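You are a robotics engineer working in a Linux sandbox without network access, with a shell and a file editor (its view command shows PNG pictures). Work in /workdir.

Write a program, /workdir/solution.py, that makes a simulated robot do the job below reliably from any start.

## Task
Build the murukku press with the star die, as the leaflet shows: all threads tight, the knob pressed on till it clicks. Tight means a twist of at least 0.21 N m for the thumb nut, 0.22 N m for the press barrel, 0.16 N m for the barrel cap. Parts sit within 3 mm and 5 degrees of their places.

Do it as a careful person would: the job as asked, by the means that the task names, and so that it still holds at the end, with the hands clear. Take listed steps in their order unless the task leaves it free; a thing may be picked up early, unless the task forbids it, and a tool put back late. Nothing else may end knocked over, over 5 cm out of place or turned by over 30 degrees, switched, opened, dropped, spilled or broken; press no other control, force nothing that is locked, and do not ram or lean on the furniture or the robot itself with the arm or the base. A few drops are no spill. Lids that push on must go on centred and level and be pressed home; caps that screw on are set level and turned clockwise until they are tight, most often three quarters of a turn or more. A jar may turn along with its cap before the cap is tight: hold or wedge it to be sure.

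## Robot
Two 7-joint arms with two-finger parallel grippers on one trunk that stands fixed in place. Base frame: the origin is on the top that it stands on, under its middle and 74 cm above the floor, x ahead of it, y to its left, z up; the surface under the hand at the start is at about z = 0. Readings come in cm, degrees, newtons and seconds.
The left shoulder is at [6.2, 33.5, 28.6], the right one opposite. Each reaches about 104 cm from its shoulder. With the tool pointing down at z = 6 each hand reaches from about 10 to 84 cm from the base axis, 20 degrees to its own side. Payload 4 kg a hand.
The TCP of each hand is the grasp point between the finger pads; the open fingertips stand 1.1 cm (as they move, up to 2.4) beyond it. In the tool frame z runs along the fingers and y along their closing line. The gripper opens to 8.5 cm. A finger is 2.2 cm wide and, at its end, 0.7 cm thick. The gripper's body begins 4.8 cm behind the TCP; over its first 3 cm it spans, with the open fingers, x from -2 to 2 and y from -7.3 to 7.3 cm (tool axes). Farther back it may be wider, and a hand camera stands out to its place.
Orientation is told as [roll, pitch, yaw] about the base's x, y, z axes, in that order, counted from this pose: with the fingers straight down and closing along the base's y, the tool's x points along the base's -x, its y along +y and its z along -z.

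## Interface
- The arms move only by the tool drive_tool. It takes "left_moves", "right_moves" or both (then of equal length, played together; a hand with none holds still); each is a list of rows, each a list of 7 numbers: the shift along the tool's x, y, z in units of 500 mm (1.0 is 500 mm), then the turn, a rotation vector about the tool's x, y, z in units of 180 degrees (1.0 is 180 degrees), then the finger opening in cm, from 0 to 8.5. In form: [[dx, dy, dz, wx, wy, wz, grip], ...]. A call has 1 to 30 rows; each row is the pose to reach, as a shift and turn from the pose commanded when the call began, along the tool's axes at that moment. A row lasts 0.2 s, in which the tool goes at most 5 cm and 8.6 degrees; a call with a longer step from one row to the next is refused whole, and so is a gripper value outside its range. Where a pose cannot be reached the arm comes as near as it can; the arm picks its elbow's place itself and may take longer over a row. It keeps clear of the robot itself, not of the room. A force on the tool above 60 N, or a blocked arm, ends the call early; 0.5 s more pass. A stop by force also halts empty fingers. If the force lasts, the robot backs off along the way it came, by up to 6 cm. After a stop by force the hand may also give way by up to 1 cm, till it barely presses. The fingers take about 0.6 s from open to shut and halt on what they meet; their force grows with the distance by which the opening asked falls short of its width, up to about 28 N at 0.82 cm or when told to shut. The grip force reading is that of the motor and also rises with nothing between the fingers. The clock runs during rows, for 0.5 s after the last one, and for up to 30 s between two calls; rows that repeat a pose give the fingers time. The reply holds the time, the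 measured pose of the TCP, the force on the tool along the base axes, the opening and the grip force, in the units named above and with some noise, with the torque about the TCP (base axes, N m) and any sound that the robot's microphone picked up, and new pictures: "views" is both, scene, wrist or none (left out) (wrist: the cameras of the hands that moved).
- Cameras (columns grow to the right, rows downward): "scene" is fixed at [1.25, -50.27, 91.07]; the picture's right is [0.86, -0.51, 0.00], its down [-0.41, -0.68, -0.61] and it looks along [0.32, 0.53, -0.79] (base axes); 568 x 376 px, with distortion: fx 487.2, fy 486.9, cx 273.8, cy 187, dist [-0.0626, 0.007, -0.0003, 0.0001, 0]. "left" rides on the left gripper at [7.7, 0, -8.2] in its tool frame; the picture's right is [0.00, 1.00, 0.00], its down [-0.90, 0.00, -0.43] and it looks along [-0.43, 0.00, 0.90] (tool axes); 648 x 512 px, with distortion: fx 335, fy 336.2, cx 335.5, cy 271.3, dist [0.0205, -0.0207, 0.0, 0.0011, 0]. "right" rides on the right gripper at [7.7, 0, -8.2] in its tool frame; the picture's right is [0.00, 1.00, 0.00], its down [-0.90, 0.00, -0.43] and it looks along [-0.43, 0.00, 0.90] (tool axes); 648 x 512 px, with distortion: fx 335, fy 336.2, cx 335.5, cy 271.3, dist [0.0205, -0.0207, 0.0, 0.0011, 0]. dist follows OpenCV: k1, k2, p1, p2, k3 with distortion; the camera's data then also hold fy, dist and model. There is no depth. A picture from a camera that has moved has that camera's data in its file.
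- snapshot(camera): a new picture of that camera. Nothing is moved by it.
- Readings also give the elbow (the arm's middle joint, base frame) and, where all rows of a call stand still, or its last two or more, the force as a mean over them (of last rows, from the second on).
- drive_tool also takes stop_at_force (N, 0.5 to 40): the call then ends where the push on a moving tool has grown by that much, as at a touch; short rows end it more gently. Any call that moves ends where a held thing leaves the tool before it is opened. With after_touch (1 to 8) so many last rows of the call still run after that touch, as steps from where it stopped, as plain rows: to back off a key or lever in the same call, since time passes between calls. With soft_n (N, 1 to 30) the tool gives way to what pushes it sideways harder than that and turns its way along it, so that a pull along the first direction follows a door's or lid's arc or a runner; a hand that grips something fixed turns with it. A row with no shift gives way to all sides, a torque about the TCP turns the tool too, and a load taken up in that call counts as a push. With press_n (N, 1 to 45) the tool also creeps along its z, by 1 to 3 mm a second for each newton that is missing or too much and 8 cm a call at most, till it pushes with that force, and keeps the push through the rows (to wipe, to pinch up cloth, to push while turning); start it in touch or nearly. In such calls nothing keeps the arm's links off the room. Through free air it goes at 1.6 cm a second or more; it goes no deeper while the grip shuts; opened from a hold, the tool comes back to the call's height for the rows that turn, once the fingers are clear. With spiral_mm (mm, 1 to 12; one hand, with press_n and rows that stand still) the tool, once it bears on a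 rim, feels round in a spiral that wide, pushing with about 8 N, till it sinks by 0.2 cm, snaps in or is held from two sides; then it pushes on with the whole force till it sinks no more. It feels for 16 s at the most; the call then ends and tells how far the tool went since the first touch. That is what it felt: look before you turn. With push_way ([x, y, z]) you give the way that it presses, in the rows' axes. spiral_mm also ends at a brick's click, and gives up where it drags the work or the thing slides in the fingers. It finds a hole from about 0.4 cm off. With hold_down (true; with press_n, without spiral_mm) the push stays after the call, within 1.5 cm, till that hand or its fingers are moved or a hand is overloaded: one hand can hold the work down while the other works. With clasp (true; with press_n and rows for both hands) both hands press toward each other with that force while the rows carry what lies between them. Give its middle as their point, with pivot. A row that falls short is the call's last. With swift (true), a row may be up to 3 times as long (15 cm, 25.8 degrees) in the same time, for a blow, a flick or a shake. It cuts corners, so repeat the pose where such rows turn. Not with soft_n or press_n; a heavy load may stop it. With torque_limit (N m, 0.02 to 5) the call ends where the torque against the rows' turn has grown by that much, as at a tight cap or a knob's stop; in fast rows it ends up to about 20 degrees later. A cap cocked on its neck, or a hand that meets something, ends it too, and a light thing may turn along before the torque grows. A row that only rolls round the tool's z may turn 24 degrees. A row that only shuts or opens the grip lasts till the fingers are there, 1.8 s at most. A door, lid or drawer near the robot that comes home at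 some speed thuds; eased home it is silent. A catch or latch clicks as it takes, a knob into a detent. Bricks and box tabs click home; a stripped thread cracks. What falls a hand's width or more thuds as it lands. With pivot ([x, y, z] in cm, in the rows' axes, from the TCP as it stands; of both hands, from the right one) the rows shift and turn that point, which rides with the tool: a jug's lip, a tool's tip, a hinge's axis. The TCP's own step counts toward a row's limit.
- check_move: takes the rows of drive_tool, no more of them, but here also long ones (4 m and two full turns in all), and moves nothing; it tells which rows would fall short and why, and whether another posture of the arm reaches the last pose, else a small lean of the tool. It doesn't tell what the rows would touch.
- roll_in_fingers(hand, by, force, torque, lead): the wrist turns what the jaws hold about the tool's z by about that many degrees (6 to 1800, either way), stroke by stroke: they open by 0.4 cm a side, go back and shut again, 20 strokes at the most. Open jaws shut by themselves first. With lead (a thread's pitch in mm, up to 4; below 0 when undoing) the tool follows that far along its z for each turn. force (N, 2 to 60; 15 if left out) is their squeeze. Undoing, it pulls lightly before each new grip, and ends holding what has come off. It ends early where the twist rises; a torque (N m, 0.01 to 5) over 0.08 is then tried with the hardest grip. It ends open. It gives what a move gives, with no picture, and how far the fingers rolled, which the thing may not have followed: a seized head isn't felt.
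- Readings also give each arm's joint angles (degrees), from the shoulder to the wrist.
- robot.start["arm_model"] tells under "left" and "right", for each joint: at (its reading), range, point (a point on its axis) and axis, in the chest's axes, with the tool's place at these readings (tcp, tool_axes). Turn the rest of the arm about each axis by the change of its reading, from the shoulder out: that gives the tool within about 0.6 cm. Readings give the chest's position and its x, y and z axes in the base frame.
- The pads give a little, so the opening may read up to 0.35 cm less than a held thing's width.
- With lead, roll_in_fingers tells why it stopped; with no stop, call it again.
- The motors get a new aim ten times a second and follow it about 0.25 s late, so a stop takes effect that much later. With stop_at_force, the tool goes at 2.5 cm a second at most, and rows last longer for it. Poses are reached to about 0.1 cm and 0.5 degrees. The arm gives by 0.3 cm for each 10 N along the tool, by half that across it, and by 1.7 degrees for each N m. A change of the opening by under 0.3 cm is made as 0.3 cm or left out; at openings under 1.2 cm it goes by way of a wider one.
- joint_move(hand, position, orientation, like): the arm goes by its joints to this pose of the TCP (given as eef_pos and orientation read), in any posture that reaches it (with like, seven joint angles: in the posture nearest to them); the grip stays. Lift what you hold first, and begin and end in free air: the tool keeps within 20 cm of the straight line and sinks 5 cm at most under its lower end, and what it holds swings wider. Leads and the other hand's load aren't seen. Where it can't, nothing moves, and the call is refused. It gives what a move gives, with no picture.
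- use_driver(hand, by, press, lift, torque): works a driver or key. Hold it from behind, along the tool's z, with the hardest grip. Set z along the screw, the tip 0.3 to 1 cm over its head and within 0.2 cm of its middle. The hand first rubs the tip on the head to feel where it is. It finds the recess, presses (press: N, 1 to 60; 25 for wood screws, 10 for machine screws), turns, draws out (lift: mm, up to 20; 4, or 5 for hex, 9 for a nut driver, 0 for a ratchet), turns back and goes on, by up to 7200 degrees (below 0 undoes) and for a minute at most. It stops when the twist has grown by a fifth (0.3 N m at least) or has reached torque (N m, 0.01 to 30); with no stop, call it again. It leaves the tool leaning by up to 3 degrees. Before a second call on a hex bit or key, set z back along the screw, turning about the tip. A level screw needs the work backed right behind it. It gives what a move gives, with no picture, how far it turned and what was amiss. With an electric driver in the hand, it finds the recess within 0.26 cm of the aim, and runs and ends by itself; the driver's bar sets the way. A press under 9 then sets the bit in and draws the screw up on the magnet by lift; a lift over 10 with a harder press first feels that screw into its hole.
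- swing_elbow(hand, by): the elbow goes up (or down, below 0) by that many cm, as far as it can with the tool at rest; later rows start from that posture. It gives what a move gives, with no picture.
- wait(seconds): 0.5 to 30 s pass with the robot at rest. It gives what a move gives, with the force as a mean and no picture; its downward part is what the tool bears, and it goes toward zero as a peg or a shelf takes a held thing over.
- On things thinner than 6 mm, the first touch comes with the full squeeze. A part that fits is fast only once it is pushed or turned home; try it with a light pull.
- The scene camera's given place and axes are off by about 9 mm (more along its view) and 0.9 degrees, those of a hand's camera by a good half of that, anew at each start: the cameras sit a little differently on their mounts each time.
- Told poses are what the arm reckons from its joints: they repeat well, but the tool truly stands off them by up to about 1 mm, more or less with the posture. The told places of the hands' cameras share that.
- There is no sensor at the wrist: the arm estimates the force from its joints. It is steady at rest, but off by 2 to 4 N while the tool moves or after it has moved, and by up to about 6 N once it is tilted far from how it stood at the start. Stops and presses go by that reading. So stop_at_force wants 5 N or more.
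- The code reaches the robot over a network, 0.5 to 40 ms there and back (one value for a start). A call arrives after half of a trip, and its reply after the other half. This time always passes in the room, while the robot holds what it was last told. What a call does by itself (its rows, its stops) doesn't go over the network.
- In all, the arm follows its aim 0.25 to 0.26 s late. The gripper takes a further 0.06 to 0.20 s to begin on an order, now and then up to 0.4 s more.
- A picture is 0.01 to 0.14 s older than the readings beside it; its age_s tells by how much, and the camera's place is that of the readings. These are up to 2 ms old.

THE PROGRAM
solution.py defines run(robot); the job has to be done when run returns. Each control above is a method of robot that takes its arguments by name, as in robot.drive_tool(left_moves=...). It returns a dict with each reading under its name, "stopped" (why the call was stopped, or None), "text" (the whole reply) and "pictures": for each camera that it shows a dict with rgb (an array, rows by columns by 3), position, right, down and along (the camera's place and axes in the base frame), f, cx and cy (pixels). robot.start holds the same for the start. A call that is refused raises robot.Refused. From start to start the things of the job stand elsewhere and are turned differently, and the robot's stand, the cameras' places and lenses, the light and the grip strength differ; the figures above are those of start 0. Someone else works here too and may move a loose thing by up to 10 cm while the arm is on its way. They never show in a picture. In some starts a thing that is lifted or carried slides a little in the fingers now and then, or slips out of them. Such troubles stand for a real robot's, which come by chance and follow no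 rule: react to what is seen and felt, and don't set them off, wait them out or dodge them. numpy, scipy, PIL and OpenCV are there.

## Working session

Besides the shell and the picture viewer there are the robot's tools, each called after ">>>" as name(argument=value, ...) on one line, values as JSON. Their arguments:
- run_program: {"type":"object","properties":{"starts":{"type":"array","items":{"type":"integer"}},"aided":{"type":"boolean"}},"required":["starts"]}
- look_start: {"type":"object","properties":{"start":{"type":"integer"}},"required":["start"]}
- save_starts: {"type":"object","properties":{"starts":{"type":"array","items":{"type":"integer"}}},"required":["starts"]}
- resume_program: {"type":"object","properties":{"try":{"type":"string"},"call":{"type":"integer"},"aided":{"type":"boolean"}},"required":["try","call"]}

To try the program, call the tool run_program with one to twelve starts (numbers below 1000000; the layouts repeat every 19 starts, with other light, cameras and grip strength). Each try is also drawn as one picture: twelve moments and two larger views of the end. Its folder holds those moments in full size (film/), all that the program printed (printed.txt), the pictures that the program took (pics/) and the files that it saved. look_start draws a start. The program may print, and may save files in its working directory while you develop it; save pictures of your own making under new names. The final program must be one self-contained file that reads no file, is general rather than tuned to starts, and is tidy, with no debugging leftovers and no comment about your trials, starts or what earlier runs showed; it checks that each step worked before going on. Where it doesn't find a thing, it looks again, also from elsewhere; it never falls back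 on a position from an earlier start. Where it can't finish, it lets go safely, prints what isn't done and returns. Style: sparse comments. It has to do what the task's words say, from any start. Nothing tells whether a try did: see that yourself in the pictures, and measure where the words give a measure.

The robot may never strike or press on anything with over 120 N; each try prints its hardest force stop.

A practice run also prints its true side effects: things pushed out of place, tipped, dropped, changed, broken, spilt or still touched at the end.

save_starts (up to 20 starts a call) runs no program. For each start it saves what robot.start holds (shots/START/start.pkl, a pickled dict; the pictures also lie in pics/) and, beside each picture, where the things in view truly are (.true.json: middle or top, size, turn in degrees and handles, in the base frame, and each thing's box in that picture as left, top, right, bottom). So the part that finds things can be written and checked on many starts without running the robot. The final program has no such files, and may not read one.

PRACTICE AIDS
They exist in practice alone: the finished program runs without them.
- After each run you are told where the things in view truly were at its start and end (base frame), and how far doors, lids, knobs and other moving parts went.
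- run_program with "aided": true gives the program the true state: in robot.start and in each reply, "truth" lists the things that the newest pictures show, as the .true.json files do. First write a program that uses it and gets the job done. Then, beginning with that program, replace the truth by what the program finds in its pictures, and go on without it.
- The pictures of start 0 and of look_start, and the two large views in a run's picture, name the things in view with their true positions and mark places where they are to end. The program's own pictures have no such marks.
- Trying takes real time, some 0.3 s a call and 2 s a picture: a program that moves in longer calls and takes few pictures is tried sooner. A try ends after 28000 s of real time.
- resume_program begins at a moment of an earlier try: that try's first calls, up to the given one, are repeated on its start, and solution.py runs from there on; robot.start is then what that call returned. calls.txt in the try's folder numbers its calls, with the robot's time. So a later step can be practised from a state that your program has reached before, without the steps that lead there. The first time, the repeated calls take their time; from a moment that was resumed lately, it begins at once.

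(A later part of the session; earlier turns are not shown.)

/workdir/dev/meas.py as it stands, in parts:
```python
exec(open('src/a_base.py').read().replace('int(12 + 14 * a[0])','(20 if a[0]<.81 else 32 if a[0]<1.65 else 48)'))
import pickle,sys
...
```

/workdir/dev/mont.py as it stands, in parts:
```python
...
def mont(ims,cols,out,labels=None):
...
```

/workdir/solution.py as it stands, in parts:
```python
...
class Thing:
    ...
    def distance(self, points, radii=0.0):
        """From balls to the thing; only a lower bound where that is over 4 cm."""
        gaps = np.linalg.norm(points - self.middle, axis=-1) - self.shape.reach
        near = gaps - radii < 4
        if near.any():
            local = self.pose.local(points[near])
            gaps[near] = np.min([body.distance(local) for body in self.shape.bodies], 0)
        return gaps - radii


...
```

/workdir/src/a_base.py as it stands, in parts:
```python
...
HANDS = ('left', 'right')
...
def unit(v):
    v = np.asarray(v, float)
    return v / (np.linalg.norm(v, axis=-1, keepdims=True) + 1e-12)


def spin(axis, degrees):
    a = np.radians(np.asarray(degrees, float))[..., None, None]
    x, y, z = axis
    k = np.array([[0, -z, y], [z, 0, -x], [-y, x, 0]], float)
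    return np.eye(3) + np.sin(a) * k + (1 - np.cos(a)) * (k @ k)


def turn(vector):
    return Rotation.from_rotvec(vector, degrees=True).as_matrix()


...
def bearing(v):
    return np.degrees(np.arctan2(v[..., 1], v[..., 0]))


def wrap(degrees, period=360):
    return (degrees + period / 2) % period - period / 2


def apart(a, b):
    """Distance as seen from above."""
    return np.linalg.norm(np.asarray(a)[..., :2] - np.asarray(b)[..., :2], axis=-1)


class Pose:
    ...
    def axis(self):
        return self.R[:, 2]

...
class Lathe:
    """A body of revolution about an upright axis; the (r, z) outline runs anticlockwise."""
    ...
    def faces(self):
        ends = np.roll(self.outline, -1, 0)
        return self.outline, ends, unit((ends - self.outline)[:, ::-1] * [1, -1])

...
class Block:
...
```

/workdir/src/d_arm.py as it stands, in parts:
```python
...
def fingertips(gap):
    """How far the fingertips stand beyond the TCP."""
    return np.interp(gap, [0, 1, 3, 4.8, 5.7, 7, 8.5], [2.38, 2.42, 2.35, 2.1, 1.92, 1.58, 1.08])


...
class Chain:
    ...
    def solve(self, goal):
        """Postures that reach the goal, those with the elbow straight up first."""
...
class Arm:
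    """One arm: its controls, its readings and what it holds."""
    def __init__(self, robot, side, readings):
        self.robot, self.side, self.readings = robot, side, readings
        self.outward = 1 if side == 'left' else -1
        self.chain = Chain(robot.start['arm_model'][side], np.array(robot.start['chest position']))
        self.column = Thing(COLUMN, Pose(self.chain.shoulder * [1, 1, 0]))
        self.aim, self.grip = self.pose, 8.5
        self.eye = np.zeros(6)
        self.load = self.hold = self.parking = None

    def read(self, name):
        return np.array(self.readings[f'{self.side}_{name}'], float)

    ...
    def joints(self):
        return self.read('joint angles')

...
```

```bash
cd /workdir; cat > src/b_parts.py <<'E'


def tube(inner, outer, low, high, x=0.0, y=0.0):
    return Lathe([(inner, low), (outer, low), (outer, high), (inner, high)], x, y)


class Shape:
    """Bodies that belong together, with a cloud of points on their faces."""

    def __init__(self, *bodies, pitch=0.6):
        self.bodies = bodies
        self.cloud, self.normals = self.skin(pitch)
        self.middle = (self.cloud.min(0) + self.cloud.max(0)) / 2
        self.reach = np.linalg.norm(self.cloud - self.middle, axis=1).max() + pitch
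        self.round = len(bodies) == 1 and isinstance(bodies[0], Lathe)

    def skin(self, pitch):
        return map(np.vstack, zip(*(face for body in self.bodies for face in body.skin(pitch))))

    def edges(self, eye):
        return map(np.vstack, zip(*(edge for body in self.bodies for edge in body.edges(eye))))

    def holds(self, points):
        return np.any([body.holds(points) for body in self.bodies], 0)


class Thing:
    def __init__(self, shape, pose=None, colour='warm', name=''):
        self.shape, self.pose, self.colour, self.name = shape, pose, colour, name

    def at(self, pose):
        return Thing(self.shape, pose, self.colour, self.name)

    @property
    def middle(self):
        return self.pose(self.shape.middle)

    def distance(self, points, radii=0.0):
        """From balls to the thing; only a lower bound where that is over 4 cm."""
        gaps = np.linalg.norm(points - self.middle, axis=-1) - self.shape.reach
        near = gaps - radii < 4
        if near.any():
            local = self.pose.local(points[near])
            gaps[near] = np.min([body.distance(local) for body in self.shape.bodies], 0)
        return gaps - radii

    def resting(self, tilt=0.0, level=0.0):
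        """The pose in which it rests over the origin with its axis tilted so far."""
        R = spin(Y, tilt)
        points = next(self.shape.skin(0.15)) @ R.T
        return Pose([*-(R @ self.shape.middle)[:2], level - points[:, 2].min()], R)


class Part(Thing):
    """A piece of the press. It is pinched on its axis, the fingertips going depth past that point."""

    def __init__(self, name, shape, colour, width, pinch, depth, tilts, level=0.0, two_way=False):
        super().__init__(shape, None, colour, name)
        self.width, self.pinch, self.depth, self.two_way = width, pinch, depth, two_way
        self.rests = [self.resting(tilts[0], level)] + [self.resting(tilt) for tilt in tilts[1:]]
        self.seat = None


# ---------------------------------------------------------------- the press and the room

STUDS, POST_TOP, STUD_TOP = 7.0, 6.2, 8.8

STAND = Shape(Block(20, 10, 0, 1.4),
              *(tube(0, 0.4, 1, 1.75, x, y) for x in (-8.8, 8.8) for y in (-3.8, 3.8)),
              *(Lathe([(0, 1), (1, 1), (1, 6.12), (0.39, 6.12), (0.39, 8.72), (0.31, STUD_TOP), (0, STUD_TOP)], x)
                for x in (-STUDS, STUDS)), pitch=1.0)
YOKE = Shape(Lathe([(1.78, 0), (2.9, 0), (2.9, 2.1), (2.56, 2.1), (2.44, 1.98), (2.44, 0.88), (1.78, 0.88)]),
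             *(Block(3.6, 1.84, 0, 1, x) for x in (-4.4, 4.4)),
             *(tube(0.44, 1.4, 0, 1.1, x) for x in (-STUDS, STUDS)))
NUT = Shape(Lathe([(0.415, 0), (0.9, 0), (0.9, 0.5), (1.5, 0.5), (1.5, 1.6), (0.415, 1.6)]), pitch=0.4)
DIE = Shape(Lathe([(0, 0), (2.26, 0), (2.38, 0.12), (2.38, 0.38), (2.26, 0.5), (0, 0.5)]))
BARREL = Shape(Lathe([(2.07, 0), (2.35, 0), (2.35, 2.75), (2.42, 2.75), (2.42, 4.75), (2.35, 4.75),
                      (2.35, 7.5), (2.07, 7.5)]))
PLUNGER = Shape(Lathe([(0, 0), (1.99, 0), (1.99, 1.55), (0.6, 1.55), (0.6, 10.8), (0.39, 10.8),
                       (0.39, 12.08), (0.27, 12.2), (0, 12.2)]))
CAP = Shape(Lathe([(2.42, 0), (2.86, 0), (2.86, 1.52), (1.1, 1.52), (1.1, 2.2), (0.65, 2.2), (0.65, 1.1),
                   (2.42, 1.1)]))
KNOB = Shape(Lathe([(0.4, 0), (1.3, 0), (1.3, 2.04), (2.08, 2.04), (2.1, 3.15), (1.45, 3.92), (0, 4), (0, 1.5),
                    (0.4, 1.5)]))
DIE_REST = Shape(Block(15, 6, 0, 1.1), tube(0, 1.5, 1, 2.55, -4), tube(0, 2.38, 2.6, 3.1, 4))
LEAFLET, LEAFLET_LEAN = Shape(Block(0.3, 42, 0, 30.3, 0.15), pitch=3.0), 29.0
WALL = Shape(Block(40, 400, 0, 200, 20), pitch=20.0)
COLUMN = Shape(tube(0, 5.3, 0, 33), pitch=2.0)
MAST = [Thing(Shape(tube(0, 5.3, 0, 9)), Pose([1, 0, 0])),
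        Thing(Shape(Block(19, 6.4, 7, 12.5, -1)), Pose()),
        Thing(Shape(Block(4, 4, 0, 85), pitch=2.0), Pose([0.5, 0, 10], spin(Y, -13)))]


def press_parts():
    return [Part('yoke', YOKE, 'pale', 5.8, 1.3, 0.9, (0, 180)),
            *(Part('thumb nut', NUT, 'brass', 3.0, 1.1, 0.7, (0, 90, 180)) for _ in range(2)),
            Part('star die', DIE, 'brass', 4.72, 0.25, 0.13, (0, 0), level=2.6, two_way=True),
            Part('barrel', BARREL, 'brass', 4.84, 3.75, 0.9, (90, 0), two_way=True),
            Part('plunger', PLUNGER, 'pale', 1.2, 9.2, 0.9, (0, 98.6)),
            Part('cap', CAP, 'brass', 5.72, 0.8, 0.55, (0, 90, 180)),
            Part('knob', KNOB, 'wood', 4.16, 2.6, 0.8, (0, 70, 180))]
E
cat > src/c_vision.py <<'E'


# ---------------------------------------------------------------- seeing

CAMERA_MOUNT = np.array([7.7, 0, -8.2])
ON_TABLE = (2, 2, 0.01, 0.01, 0.01, 10)


def ramp(values, low, high):
    return np.clip((values - low) / (high - low), 0, 1)


def colour_maps(rgb):
    """How much each pixel looks like each material, judged against the blue of the table."""
    red, green, blue = cv2.split(np.log(cv2.GaussianBlur(rgb.astype(np.float32), (0, 0), 0.7) + 10))
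    warmth, lime = red - blue, green - (red + blue) / 2
    bluish = (blue > 4.2) & (warmth > -0.7) & (warmth < -0.1) & (np.abs(lime - 0.05) < 0.1)
    if bluish.sum() > 2000:
        counts, bins = np.histogram(warmth[bluish], 15, (-0.7, -0.1))
        table = bluish & (np.abs(warmth - bins[counts.argmax()] - 0.02) < 0.06)
        warmth, lime = warmth - np.median(warmth[table]), lime - np.median(lime[table])
    else:
        warmth, lime = warmth + 0.3, lime - 0.05
    lit = ramp(np.maximum(red, blue), 3.3, 3.7)
    warm, deep, yellow = ramp(warmth, 0.12, 0.3) * lit, ramp(warmth, 0.5, 0.7) * lit, ramp(lime, 0, 0.06)
    return {'warm': warm, 'pale': warm * (1 - deep), 'brass': deep * yellow, 'wood': deep * (1 - yellow),
            'table': ramp(np.abs(warmth) + 2 * np.abs(lime), 0.3, 0.17) * lit}


def finger_outlines(gap):
    """Point sets in the tool frame whose hulls cover the hand where its camera sees it."""
    tip, pad = fingertips(gap), gap / 2
    finger = [(1.15, pad, tip), (1.15, pad + 0.8, tip), (1.15, pad + 1.5, tip - 0.9),
              (1.15, pad + 2, tip - 3.8), (1.15, pad, tip - 3.8)]
    links = [(1.5, pad - 0.3, tip - 3.6), (1.5, pad + 2.3, tip - 3.4), (2, pad + 3.3, tip - 4.8),
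             (2, 7.3, -6.5), (2, 1, -6.5)]
    return [np.vstack([np.multiply(points, [side, hand, 1]) for side in (-1, 1)])
            for points in (finger, links) for hand in (-1, 1)] + [
        np.array([(x, y, -4.7) for x in (-2.1, 2.1, 5) for y in (-3, 3)]) - np.outer([0, 0, 0, 0, 1, 1], 3 * Z)]


class View:
    """A picture of a hand's camera, with the place it was taken from."""

    def __init__(self, picture, arm, balls):
        self.picture, self.arm, self.balls = picture, arm, balls
        self.tool, self.gap = arm.pose, arm.gap
        self.axes = np.column_stack([picture['right'], picture['down'], picture['along']])
        self.tones = cv2.GaussianBlur(np.log(picture['rgb'].astype(np.float32) + 40), (0, 0), 0.8)
        self.colours = colour_maps(picture['rgb'])
        self.mask(MAST)

    @property
    def camera(self):
        return Pose(self.tool(CAMERA_MOUNT), self.axes) @ Pose(self.arm.eye[:3], turn(self.arm.eye[3:]))

    def project(self, points):
        seen, lens = self.camera.local(points), self.picture
        x, y = (seen[..., k] / np.maximum(seen[..., 2], 0.2) for k in (0, 1))
        k1, k2, p1, p2, k3 = lens['dist']
        r = np.minimum(x * x + y * y, 2)
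        radial = 1 + r * (k1 + r * (k2 + r * k3))
        u = (x * radial + 2 * p1 * x * y + p2 * (r + 2 * x * x)) * lens['f'] + lens['cx']
        v = (y * radial + 2 * p2 * x * y + p1 * (r + 2 * y * y)) * lens['fy'] + lens['cy']
        return np.stack([u, v], -1).clip(-5000, 5000).astype(np.float32)

    def mask(self, things):
        """Marks the pixels that neither the robot nor these things cover."""
        corners = unit(np.array([d for d in itertools.product((-1, 0, 1), repeat=3) if any(d)]))
        clouds = ([self.tool(points) for points in finger_outlines(self.gap)]
                  + [ball[:3] + corners * ball[3] * 1.1 for ball in self.balls]
                  + [thing.pose(thing.shape.cloud) for thing in things])
        self.free = np.ones(self.tones.shape[:2], np.float32)
        for cloud in clouds:
            seen = self.camera.local(cloud)
            cloud = cloud[seen[:, 2] > 0.3 * np.linalg.norm(seen, axis=1)]
            if len(cloud) > 2:
                cv2.fillConvexPoly(self.free, cv2.convexHull(self.project(cloud).astype(np.int32)), 0)
        self.free = cv2.erode(self.free, np.ones((7, 7)), borderValue=0)

    def sample(self, image, pixels):
        flat = pixels.ndim == 2
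        values = cv2.remap(image, pixels[None] if flat else pixels, None, cv2.INTER_LINEAR)
        return values[0] if flat else values

    def visible(self, points, things):
        shown = self.sample(self.free, self.project(points)) > 0.99
        rays = points[shown, None] + unit(self.camera.p - points[shown])[:, None] * np.geomspace(0.03, 14, 60)[:, None]
        shown[shown] = ~np.any([thing.shape.holds(thing.pose.local(rays)).any(1) for thing in things], 0)
        return shown

    def edges(self, thing, others, reach):
        """The thing's visible edge points, their normals in the picture, and the nearest steps of colour."""
        points, tangents, outward = thing.shape.edges(thing.pose.local(self.camera.p))
        shown = self.visible(thing.pose(points + outward * 0.04), [thing, *others])
        if shown.sum() < 8:
            return None
        points, tangents = thing.pose(points[shown]), tangents[shown] @ thing.pose.R.T
        pixels = self.project(points)
        normals = unit(self.project(points + tangents * 0.05) - pixels)[:, ::-1] * [1, -1]
        offsets = np.arange(-reach - 1, reach + 1.01, 0.25)
        lines = (pixels[:, None] + normals[:, None] * offsets[:, None]).astype(np.float32)
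        profile = cv2.remap(self.tones, lines, None, cv2.INTER_CUBIC, borderMode=cv2.BORDER_REPLICATE)
        steps, offsets = np.linalg.norm(profile[:, 8:] - profile[:, :-8], axis=2), offsets[4:-4]
        crest = np.pad((steps[:, 1:-1] >= steps[:, 2:]) & (steps[:, 1:-1] >= steps[:, :-2]), ((0, 0), (1, 1)))
        best = np.argmax(steps * crest * np.exp(-(offsets / reach) ** 2 / 2), 1)
        return points, normals, offsets[best], ramp(steps[np.arange(len(best)), best] * (best > 0), 0.04, 0.19)


def fit(views, thing, slack=ON_TABLE, reaches=(5, 4, 3, 2, 2), others=(), axes=np.eye(3), arms=()):
    """Draws the thing's edges onto those in the pictures and returns its pose.

    slack is how far it may shift and turn along the axes; the cameras of the given arms are set right as well.
    """
    first, pivot = thing.pose, thing.middle
    stiffness = np.concatenate([slack] + [[0.6] * 3 + [0.7] * 3] * len(arms)) ** -2.0
    state = np.concatenate([np.zeros(6)] + [arm.eye for arm in arms])
    for reach in reaches:
        rows, misses, weights = [], [], []
        for view in views:
            found = view.edges(thing, others, reach)
            if found:
                points, normals, offsets, strength = found
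                camera = view.camera
                seen = camera.local(points)
                pull = np.c_[normals, -(normals * seen[:, :2]).sum(1) / seen[:, 2]] * view.picture['f'] / seen[:, 2:]
                push = pull @ camera.R.T
                lever = np.radians(np.cross(points - pivot - axes @ state[:3], push))
                eye = -np.hstack([pull, np.radians(np.cross(seen, pull))])
                rows.append(np.hstack([push @ axes, lever @ axes] + [eye * (arm is view.arm) for arm in arms]))
                misses.append(offsets)
                weights.append(strength)
        if not rows:
            break
        rows, misses, weights = np.vstack(rows), np.concatenate(misses), np.concatenate(weights)
        step = np.zeros(len(state))
        for _ in range(8):
            weighted = rows.T * weights / (1 + ((misses - rows @ step) * 3 / reach) ** 2)
            step = np.linalg.solve(weighted @ rows + np.diag(stiffness), weighted @ misses - stiffness * state)
        state = state + step
        R = turn(axes @ state[3:6])
        thing = thing.at(Pose(pivot + axes @ state[:3] - R @ pivot, R) @ first)
        for arm, eye in zip(arms, state[6:].reshape(-1, 6)):
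            arm.eye = eye
    return thing.pose


def likeness(views, thing, others=()):
    """From 0 to 1: how well edges and colour bear out that the thing is there. None if it is out of sight."""
    edges, colours = [], []
    for view in views:
        found = view.edges(thing, others, 3)
        skin = thing.pose(thing.shape.cloud + thing.shape.normals * 0.05)
        skin = skin[view.visible(skin, [thing, *others])]
        if found and len(skin) > 5:
            edges.append(found[3] * ramp(np.abs(found[2]), 2, 0.8))
            colours.append(view.sample(view.colours[thing.colour], view.project(skin)))
    if not edges:
        return None
    return np.concatenate(edges).mean() * ramp(np.concatenate(colours).mean(), 0, 0.5)


class Chart:
    """A grid over the table, on which pictures are laid as seen from above."""

    def __init__(self, middle=(35, 0), half=(50, 70), cell=0.25):
        self.corner, self.cell = np.subtract(middle[:2], half), cell
        xs, ys = (np.arange(0, 2 * size, cell) for size in half)
        self.points = np.dstack([*np.meshgrid(xs + self.corner[0], ys + self.corner[1]), np.zeros((len(ys), len(xs)))])

    def layers(self, views, colour, level):
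        """What each view shows of that colour at that height, and how well it sees each cell."""
        points, values, weights = self.points + Z * level, [], []
        for view in views:
            pixels = view.project(points)
            values.append(view.sample(view.colours[colour], pixels))
            weights.append(view.sample(view.free, pixels) * unit(view.camera.p - points)[..., 2] ** 4)
        return np.array(values), np.array(weights)

    def peaks(self, image, kernel, turns, count):
        """The best places for a kernel, as poses."""
        middle, best, which = ((len(kernel) - 1) / 2,) * 2, np.full(image.shape, -1.0), np.zeros(image.shape)
        for degrees in turns:
            turned = cv2.warpAffine(kernel, cv2.getRotationMatrix2D(middle, -degrees, 1), kernel.shape)
            response = cv2.filter2D(image, -1, turned, borderType=cv2.BORDER_CONSTANT)
            which, best = np.where(response > best, degrees, which), np.maximum(response, best)
        for _ in range(count):
            cell = np.unravel_index(best.argmax(), best.shape)
            if best[cell] < 0.2:
                break
            yield Pose(self.points[cell], spin(Z, which[cell]))
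            best[apart(self.points, self.points[cell]) < 2.5] = -1

    def search(self, views, thing, rest, count=3, others=()):
        """Places where the thing may be in that rest pose, as (likeness, pose)."""
        cloud = rest(next(thing.shape.skin(self.cell * 0.6)))
        half = int(apart(cloud, 0 * X).max() / self.cell) + 6
        columns, rows = np.round(cloud[:, :2] / self.cell).astype(int).T + half
        inside = np.zeros((2 * half + 1,) * 2, np.float32)
        inside[rows, columns] = 1
        disc = cv2.getStructuringElement(cv2.MORPH_ELLIPSE, (3, 3))
        around = cv2.dilate(inside, disc, iterations=4) - inside
        rim = cv2.erode(inside, disc)[rows, columns] == 0
        values, weights = self.layers(views, thing.colour, np.median(cloud[rim, 2]))
        image = ((values * weights).sum(0) / (weights.sum(0) + 1e-3)).astype(np.float32)
        if thing.shape.round and abs(rest.axis[2]) > 0.99:
            turns = [0]
        else:
            turns = np.arange(0, 360, 6 if half * self.cell > 6.5 else 12)
        found = []
        for place in self.peaks(image, inside / inside.sum() - around / around.sum(), turns, count):
            pose = fit(views, thing.at(place @ rest), others=others)
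            found.append((likeness(views, thing.at(pose), others) or 0, pose))
        return found

    def leaflet(self, views):
        """Finds the leaflet by its foot, where the table shows in front of it and at both ends."""
        values, weights = self.layers(views, 'table', 0.2)
        covered = (1 - (values * (weights > 0)).max(0)) * self.layers(views, 'warm', 0.2)[0].max(0)
        x, y = np.meshgrid(*[np.arange(-int(25 / self.cell), int(25 / self.cell) + 1) * self.cell] * 2)
        behind, within = (x > 0) & (x < 4), np.abs(y) < 21
        areas = behind & within, (x < 0) & (x > -1.5) & within, behind & ~within & (np.abs(y) < 24)
        kernel = sum(share * area / area.sum() for share, area in zip((1, -0.6, -0.4), areas))
        found = []
        for place in self.peaks(covered.astype(np.float32), kernel.astype(np.float32), range(0, 360, 3), 8):
            sheet = Thing(LEAFLET, place @ Pose(Z * 0.2, spin(Y, LEAFLET_LEAN)), 'pale')
            pose = fit(views, sheet, reaches=(10, 7, 5, 3, 2))
            found.append((likeness(views, sheet.at(pose)) or 0, pose))
        return found
E
cat > dev/vis0.py <<'E'
exec(''.join(open('/workdir/src/'+f).read() for f in('a_base.py','b_parts.py','c_vision.py','d_arm.py')))
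import pickle,time,sys
sys.path.insert(0,'/workdir/dev'); from mont import mont
np.set_printoptions(precision=2,suppress=True,linewidth=200)
class R: pass
def load(f):
    out,model,chest=pickle.load(open(f,'rb')); r=R(); r.start={'arm_model':model,'chest position':chest}; rd=dict(out[0][2])
    arms={s:Arm(r,s,rd) for s in HANDS}; vs=[]; T={}
    for pic,side,x,truth in out:
        rd.update(x); a=arms[side]; o=arms['left' if side=='right' else 'right']
        balls=np.vstack([o.balls(o.joints[None])[0],a.chain.links(a.joints[None])[0],[[*b.column.pose.p[:2],z,5.3] for b in(a,o) for z in range(2,33,4)]])
        vs.append(View(pic,a,balls))
        for t in truth or []: T[t['name'],round(t['centre'][0])]=t
    return vs,list(arms.values()),list(T.values())
def draw(v,things,scale=1):
    im=cv2.resize(v.picture['rgb'][...,::-1]*(0.6+0.4*v.free[...,None]),None,fx=scale,fy=scale,interpolation=cv2.INTER_CUBIC).clip(0,255).astype(np.uint8)
    for t in things:
        f=v.edges(t,[],2)
        if f:
            for q in (v.project(f[0])+.5)*scale-.5: cv2.circle(im,tuple(np.round(q).astype(int).tolist()),int(scale>1.5),(0,0,255),-1)
    return im
E
cat > /tmp/w/t1.py <<'E'
exec(open('/workdir/dev/vis0.py').read())
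ims=[]
for s in (1,9,15,16,17,18):
    t0=time.time(); vs,arms,T=load(f'/workdir/runs/009_start{s}/survey.pkl')
    stand=Thing(STAND,None,'wood'); ch=Chart(cell=.5)
    f=ch.search(vs,stand,Pose()); stand.pose=max(f,key=lambda a:a[0])[1]
    stand.pose=fit(vs,stand,reaches=(8,6,4,3,2,2),arms=arms)
    print(s,'stand',[round(float(a[0]),2) for a in f],stand.pose.p,bearing(stand.pose.R[:,0]).round(2),round(likeness(vs,stand),2),arms[0].eye,arms[1].eye,round(time.time()-t0,1))
    f=ch.leaflet(vs); leaf=Thing(LEAFLET,max(f,key=lambda a:a[0])[1]); ax=unit(leaf.pose.axis*[1,1,0])
    t=[t for t in T if 'leaf' in t['name']][0]
    print('  leaflet',[round(float(a[0]),2) for a in f],leaf.pose.p+ax*9.6-t['centre'],wrap(bearing(ax)-t['yaw']-90).round(1),round(time.time()-t0,1))
    for v in vs: v.mask(MAST+[leaf])
    ch=Chart(); th=[stand,leaf]
    for p in press_parts()[:1]+press_parts()[2:]+[Thing(DIE_REST,None,'warm','rest')]:
        f=sorted(ch.search(vs,p,p.rests[0] if p.name!='rest' else Pose(),4,[stand]),key=lambda a:-a[0]); o=[]
        for sc,P in f:
            m=p.at(P).middle; t=min(T,key=lambda t:apart(t['centre'],m)); o.append(f"{sc:.2f} {t['name'][-9:]} {apart(t['centre'],m):.2f}")
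        print('  ',p.name.ljust(10),' | '.join(o)); th.append(p.at(f[0][1]))
    print(round(time.time()-t0,1))
    ims.append(draw(vs[4 if s!=9 else 2],th))
mont(ims,3,'/workdir/my/a.jpg')
E
python3 /tmp/w/t1.py
```

```text
1 stand [0.5, 0.34, 0.25] [28.91 20.05  0.  ] 89.91 0.89 [-0.09 -0.02  1.04 -0.29 -0.27 -0.05] [ 0.16 -0.14 -0.03 -0.09 -0.05  0.63] 1.7
  leaflet [0.23, 0.92, 0.37, 0.01, 0.55, 0.91, 0.97, 0.01] [ -0.12   3.28 -13.1 ] 0.1 2.3
   yoke       0.74 ress yoke 0.09 | 0.24 plunger 48.52 | 0.19 ugh basin 4.27 | 0.17 plunger 50.32
   thumb nut  0.97 thumb nut 0.07 | 0.90 thumb nut 0.08 | 0.46 plunger 56.20 | 0.41 plunger 64.26
   star die   0.84 star die 0.03 | 0.46 ss barrel 1.71 | 0.45 ss barrel 2.08 | 0.30 arrel cap 1.08
   barrel     0.86 ss barrel 0.10 | 0.53 ss barrel 2.83 | 0.32 star die 0.05 | 0.29 arrel cap 0.33
   plunger    0.85 plunger 0.09 | 0.30 ress yoke 5.95 | 0.20 plunger 55.96 | 0.14 ress yoke 6.50
   cap        0.82 arrel cap 0.15 | 0.45 ss barrel 1.16 | 0.44 star die 1.05 | 0.43 ss barrel 1.51
   knob       0.80 nger knob 0.05 | 0.38 die rest 0.96 | 0.37 die rest 1.78 | 0.24 plunger 45.94
   rest       0.74 die rest 0.09 | 0.44 star die 1.60 | 0.42 oodle die 1.07 | 0.32 plunger 48.31
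8.6
9 stand [0.51, 0.34, 0.28] [29.09 19.96 -0.  ] 89.82 0.89 [ 0.1  -0.08  0.58 -0.14 -0.34 -0.28] [ 0.06 -0.21  0.8  -0.37 -0.55 -0.45] 1.5
  leaflet [0.81, 0.19, 0.01, 0.24, 0.78, 0.81, 0.84, 0.82] [  0.09  -3.62 -13.09] 0.0 2.2
   yoke       0.76 ress yoke 0.25 | 0.19 oodle die 14.56 | 0.17 ugh basin 23.16 | 0.17 plunger 45.34
   thumb nut  0.95 thumb nut 0.18 | 0.79 thumb nut 0.22 | 0.43 plunger 60.50 | 0.27 plunger 66.64
   star die   0.93 star die 0.18 | 0.52 ss barrel 1.45 | 0.50 ss barrel 1.56 | 0.32 arrel cap 0.62
   barrel     0.86 ss barrel 0.13 | 0.33 star die 0.40 | 0.32 arrel cap 0.51 | 0.16 plunger 64.67
   plunger    0.83 plunger 0.07 | 0.25 die rest 8.98 | 0.18 ress yoke 6.25 | 0.13 plunger 50.77
   cap        0.79 arrel cap 0.06 | 0.48 ss barrel 1.06 | 0.48 ss barrel 1.51 | 0.41 star die 1.03
   knob       0.78 nger knob 0.06 | 0.43 die rest 1.10 | 0.42 die rest 1.49 | 0.36 nger knob 13.05
   rest       0.75 die rest 0.22 | 0.52 star die 1.72 | 0.29 plunger 43.03 | 0.25 plunger 44.36
8.3
15 stand [0.52, 0.27, 0.3] [34.84 -4.02 -0.02] 0.44 0.82 [-0.88  0.1   0.08 -0.28  0.53 -0.24] [-0.1  -0.46 -0.46 -0.35 -0.12 -0.6 ] 1.4
  leaflet [0.0, 0.04, 0.75, 0.02, 0.01, 0.12, 0.09, 0.57] [  3.98   0.09 -13.09] 0.9 2.0
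   yoke       0.60 ress yoke 0.27 | 0.20 arrel cap 21.87 | 0.18 star die 23.80 | 0.14 arrel cap 15.01
   thumb nut  0.82 thumb nut 0.12 | 0.43 arrel cap 1.50 | 0.40 thumb nut 0.73 | 0.39 star die 0.42
   star die   0.87 star die 0.14 | 0.47 ss barrel 2.20 | 0.44 ss barrel 2.15 | 0.38 arrel cap 1.31
   barrel     0.72 ss barrel 0.27 | 0.43 ss barrel 2.06 | 0.28 arrel cap 0.38 | 0.24 star die 0.48
   plunger    0.63 plunger 0.55 | 0.26 arrel cap 8.31 | 0.21 star die 9.12 | 0.11 arrel cap 34.84
   cap        0.71 arrel cap 0.22 | 0.45 ss barrel 0.60 | 0.39 ss barrel 2.02 | 0.37 star die 1.15
   knob       0.67 nger knob 0.19 | 0.38 star die 4.15 | 0.29 star die 3.94 | 0.26 star die 2.89
   rest       0.68 star die 3.89 | 0.43 star die 6.33 | 0.40 star die 1.17 | 0.01 plunger 49.51
8.2
16 stand [0.6, 0.3, 0.34] [23.93 10.03 -0.01] 89.84 0.93 [ 0.35  0.02 -0.91 -0.35 -0.19 -0.1 ] [ 0.54 -0.27 -0.38 -0.    0.22 -0.29] 1.5
  leaflet [0.52, 0.0, 0.02, 0.77, 0.09, 0.09, 0.78, 0.0] [ -0.03   2.69 -13.08] -0.6 2.2
   yoke       0.75 ress yoke 0.12 | 0.30 nger knob 50.05 | 0.30 plunger 43.39 | 0.27 plunger 42.50
   thumb nut  0.93 thumb nut 0.09 | 0.87 thumb nut 0.04 | 0.45 nger knob 52.25 | 0.42 ss barrel 4.41
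   star die   0.93 star die 0.09 | 0.53 ss barrel 2.17 | 0.47 nger knob 50.58 | 0.31 arrel cap 0.93
   barrel     0.78 ss barrel 0.05 | 0.31 star die 0.39 | 0.29 nger knob 50.71 | 0.27 arrel cap 0.32
   plunger    0.80 plunger 0.10 | 0.25 ress yoke 5.85 | 0.20 plunger 55.84 | 0.10 ress yoke 6.65
   cap        0.68 arrel cap 0.11 | 0.44 ss barrel 0.64 | 0.43 star die 0.79 | 0.40 ss barrel 2.84
   knob       0.73 nger knob 0.08 | 0.45 die rest 1.46 | 0.41 plunger 49.36 | 0.38 die rest 0.96
   rest       0.73 die rest 0.11 | 0.44 die rest 1.92 | 0.37 plunger 52.30 | 0.31 plunger 54.12
8.5
17 stand [0.77, 0.35, 0.34] [23.83  5.03  0.02] 90.01 0.92 [ 0.55  0.06  0.54  0.3  -0.32 -0.44] [ 0.26 -0.37  0.56 -0.28 -0.23  0.24] 1.5
  leaflet [0.68, 0.34, 0.0, 0.02, 0.71, 0.65, 0.62, 0.0] [ 20.49  43.18 -13.1 ] -0.0 2.2
   yoke       0.76 ress yoke 0.21 | 0.22 ress yoke 4.70 | 0.18 ress yoke 4.73 | 0.01 plunger 64.32
   thumb nut  0.89 thumb nut 0.09 | 0.86 thumb nut 0.16 | 0.49 ss barrel 2.35 | 0.45 ss barrel 3.00
   star die   0.93 star die 0.16 | 0.54 ss barrel 1.98 | 0.49 ss barrel 1.48 | 0.36 arrel cap 1.13
   barrel     0.83 ss barrel 0.08 | 0.34 ss barrel 2.71 | 0.29 star die 0.31 | 0.22 arrel cap 0.12
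   plunger    0.87 plunger 0.09 | 0.25 arrel cap 50.21 | 0.21 ress yoke 6.57 | 0.09 ress yoke 6.55
   cap        0.79 arrel cap 0.18 | 0.43 ss barrel 1.03 | 0.39 ss barrel 2.03 | 0.36 star die 1.11
   knob       0.75 nger knob 0.06 | 0.50 die rest 1.59 | 0.37 nger knob 47.68 | 0.30 s leaflet 18.51
   rest       0.75 die rest 0.09 | 0.42 nger knob 44.66 | 0.41 arrel cap 49.72 | 0.36 arrel cap 50.89
9.4
18 stand [0.53, 0.36, 0.28] [35.02 -4.18 -0.01] 0.25 0.9 [-0.02 -0.11  0.19  0.01  0.38  0.36] [ 0.28  0.06 -0.93 -0.37  0.14 -0.66] 1.5
  leaflet [0.0, 0.06, 0.78, 0.02, 0.05, 0.75, 0.11, 0.06] [  2.17  -0.16 -13.08] -0.0 2.1
   yoke       0.78 ress yoke 0.06 | 0.25 nger knob 33.27 | 0.21 s leaflet 32.34 | 0.18 ugh basin 4.04
   thumb nut  0.94 thumb nut 0.14 | 0.91 thumb nut 0.28 | 0.46 ss barrel 4.80 | 0.42 star die 0.49
   star die   0.88 star die 0.06 | 0.54 ss barrel 2.04 | 0.52 ss barrel 2.71 | 0.32 arrel cap 0.83
   barrel     0.82 ss barrel 0.39 | 0.44 ss barrel 2.10 | 0.31 arrel cap 0.88 | 0.30 star die 0.47
   plunger    0.84 plunger 0.25 | 0.52 ss barrel 38.53 | 0.28 oodle die 1.20 | 0.00 thumb nut 53.80
   cap        0.86 arrel cap 0.20 | 0.44 ss barrel 2.90 | 0.43 ss barrel 1.65 | 0.40 star die 1.13
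   knob       0.79 nger knob 0.35 | 0.48 die rest 1.22 | 0.42 die rest 1.30 | 0.37 star die 2.68
   rest       0.79 die rest 0.10 | 0.53 star die 1.92 | 0.48 oodle die 1.58 | 0.09 nger knob 51.64
8.4
```

View /workdir/my/a.jpg

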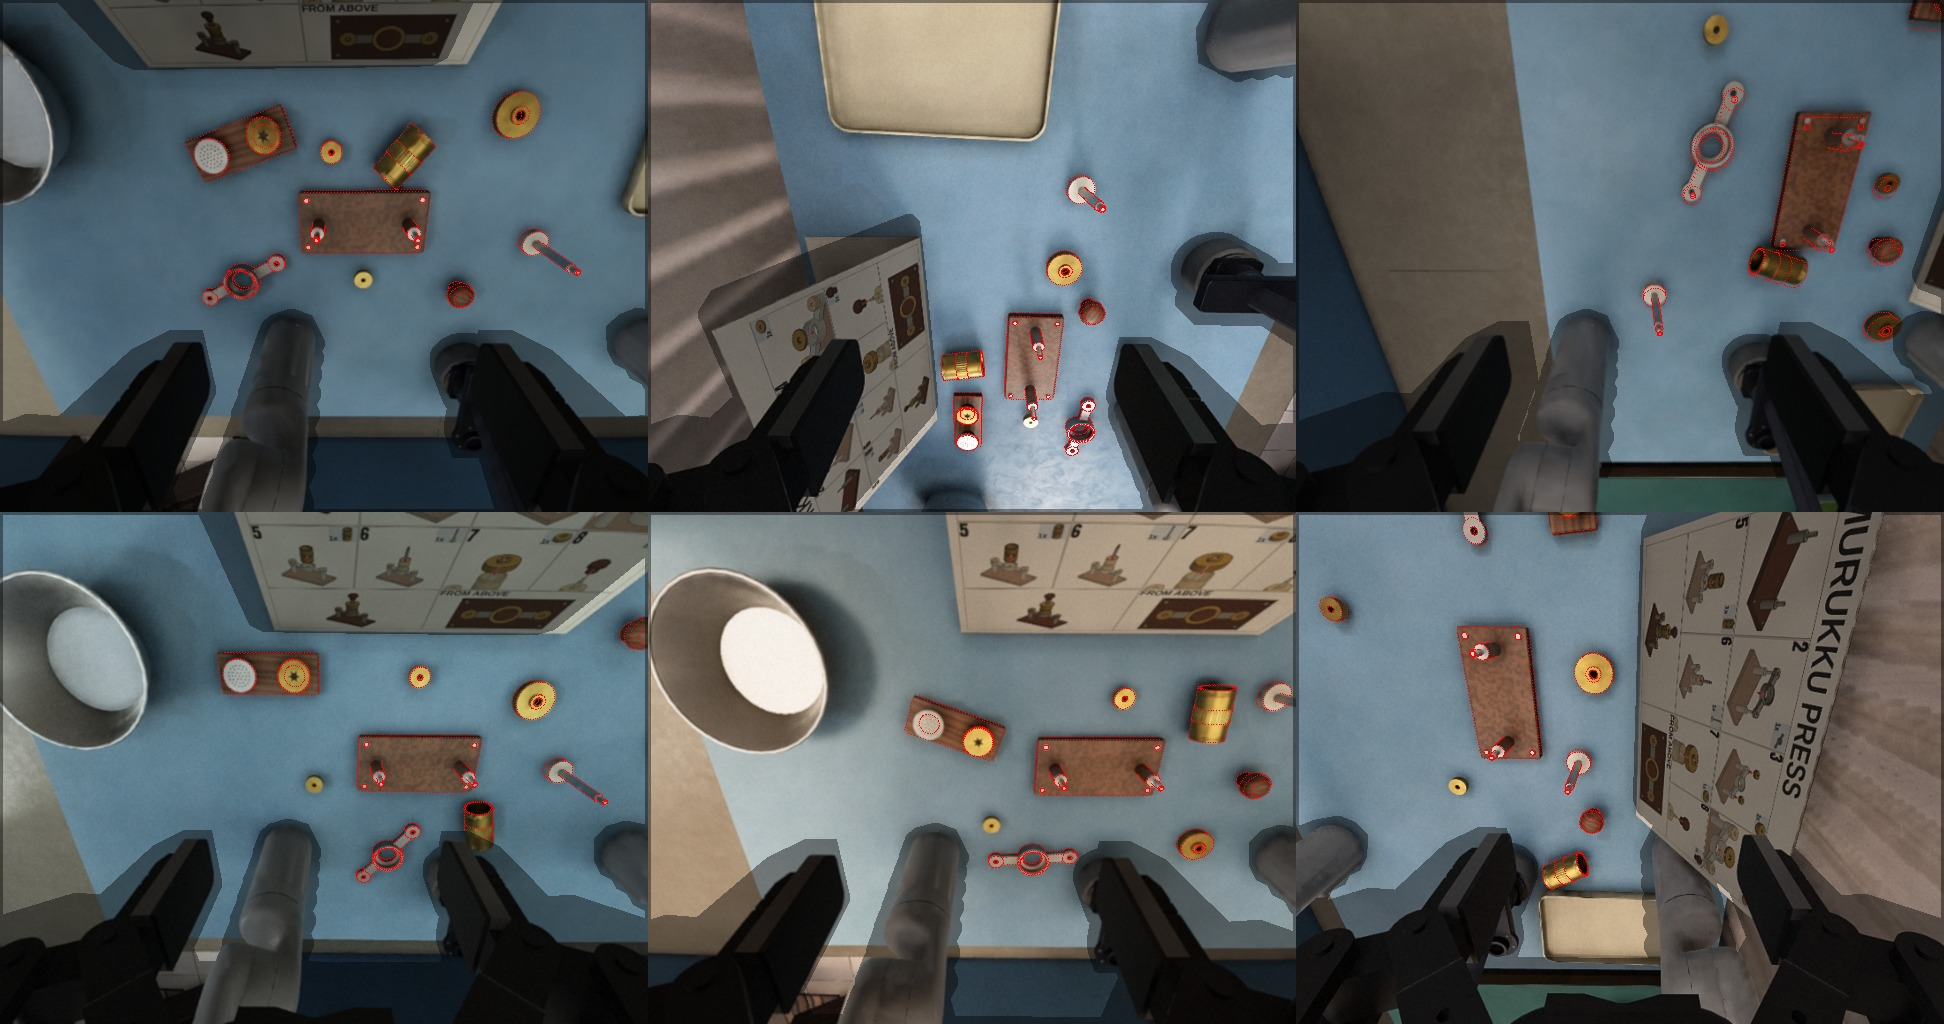

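```bash
cd /workdir; python3 - <<'E'
s=open('src/b_parts.py').read()
s=s.replace("LEAFLET, LEAFLET_LEAN = Shape(Block(0.3, 42, 0, 30.3, 0.15), pitch=3.0), 29.0","LEAFLET, LEAFLET_SLOPE, LEAFLET_DEPTH = Shape(Block(30.3, 42, -0.15, 0, 15.15), pitch=2.0), 61.0, 19.3")
open('src/b_parts.py','w').write(s)
s=open('src/c_vision.py').read()
s=s.replace("spin(Y, LEAFLET_LEAN)","spin(Y, -LEAFLET_SLOPE)").replace("fit(views, sheet, reaches=(10, 7, 5, 3, 2))","fit(views, sheet, reaches=(14, 10, 7, 5, 3, 2))")
s=s.replace("    return np.concatenate(edges).mean() * ramp","    edges = np.concatenate(edges)\n    return edges.sum() / (len(edges) + 4) * ramp")
open('src/c_vision.py','w').write(s)
E
cat > /tmp/w/t2.py <<'E'
exec(open('/workdir/dev/vis0.py').read())
rng=np.random.default_rng(0)
for s in (1,9,15,16,17,18):
    vs,arms,T=load(f'/workdir/runs/009_start{s}/survey.pkl')
    stand=Thing(STAND,None,'wood'); ch=Chart(cell=.5)
    def cal(reaches):
        f=ch.search(vs,stand,Pose()); stand.pose=max(f,key=lambda a:a[0])[1]
        stand.pose=fit(vs,stand,reaches=reaches,arms=arms); return round(float(likeness(vs,stand)),2)
    r=cal((20,16,12,9,7,5,4,3,2,2)); e=[a.eye.copy() for a in arms]; print(s,r,e)
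    f=ch.leaflet(vs); leaf=Thing(LEAFLET,max(f,key=lambda a:a[0])[1]); ax=unit(leaf.pose.R[:,0]*[1,1,0])
    t=[t for t in T if 'leaf' in t['name']][0]
    print('  leaflet',[round(float(a[0]),2) for a in f],leaf.pose.p+ax*9.6-t['centre'],wrap(bearing(ax)-t['yaw']-90).round(1))
    o=[]
    for k in range(8):
        for a,b in zip(arms,e): a.eye=b+rng.normal(size=6)*[.45,.45,.7,.45,.45,.45]
        o.append(cal((20,16,12,9,7,5,4,3,2,2)))
    print('  ',o)
E
python3 /tmp/w/t2.py
```

```text
1 0.89 [array([-0.1 , -0.  ,  1.03, -0.27, -0.26, -0.04]), array([ 0.17, -0.12, -0.04, -0.08, -0.06,  0.63])]
  leaflet [0.44, 0.95, 0.2, 0.01, 0.51, 0.75, 0.94, 0.01] [ -0.12  -0.02 -13.09] 0.1
   [0.89, 0.89, 0.89, 0.89, 0.89, 0.89, 0.89, 0.89]
9 0.89 [array([ 0.11, -0.1 ,  0.58, -0.15, -0.35, -0.28]), array([ 0.07, -0.22,  0.81, -0.38, -0.56, -0.45])]
  leaflet [0.9, 0.6, 0.01, 0.32, 0.91, 0.69, 0.63, 0.68] [  0.03  -0.14 -13.08] -0.0
   [0.89, 0.89, 0.89, 0.89, 0.89, 0.89, 0.89, 0.89]
15 0.89 [array([-0.33,  0.11,  0.62, -0.33,  0.13,  0.34]), array([-0.11, -0.43, -0.35, -0.28, -0.25, -0.21])]
  leaflet [0.0, 0.02, 0.82, 0.0, 0.06, 0.13, 0.01, 0.29] [ -0.07   0.06 -13.09] 0.5
   [0.9, 0.9, 0.9, 0.89, 0.9, 0.89, 0.9, 0.9]
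16 0.93 [array([ 0.36,  0.01, -0.91, -0.35, -0.19, -0.11]), array([ 0.53, -0.29, -0.38, -0.02,  0.22, -0.3 ])]
  leaflet [0.79, 0.0, 0.02, 0.79, 0.07, 0.09, 0.38, 0.01] [ -0.07  -0.06 -13.06] -0.6
   [0.93, 0.93, 0.93, 0.93, 0.93, 0.93, 0.93, 0.93]
17 0.92 [array([ 0.55,  0.06,  0.53,  0.3 , -0.33, -0.44]), array([ 0.27, -0.37,  0.56, -0.28, -0.23,  0.24])]
  leaflet [0.79, 0.16, 0.01, 0.03, 0.58, 0.3, 0.38, 0.0] [ -0.13   0.05 -13.06] -0.4
   [0.92, 0.92, 0.92, 0.92, 0.92, 0.92, 0.92, 0.92]
18 0.89 [array([-0.  , -0.13,  0.19, -0.  ,  0.37,  0.35]), array([ 0.29,  0.08, -0.93, -0.35,  0.13, -0.66])]
  leaflet [0.0, 0.03, 0.82, 0.05, 0.17, 0.31, 0.01, 0.06] [  0.19  -0.16 -13.08] 0.0
   [0.89, 0.89, 0.89, 0.89, 0.89, 0.89, 0.89, 0.89]
```

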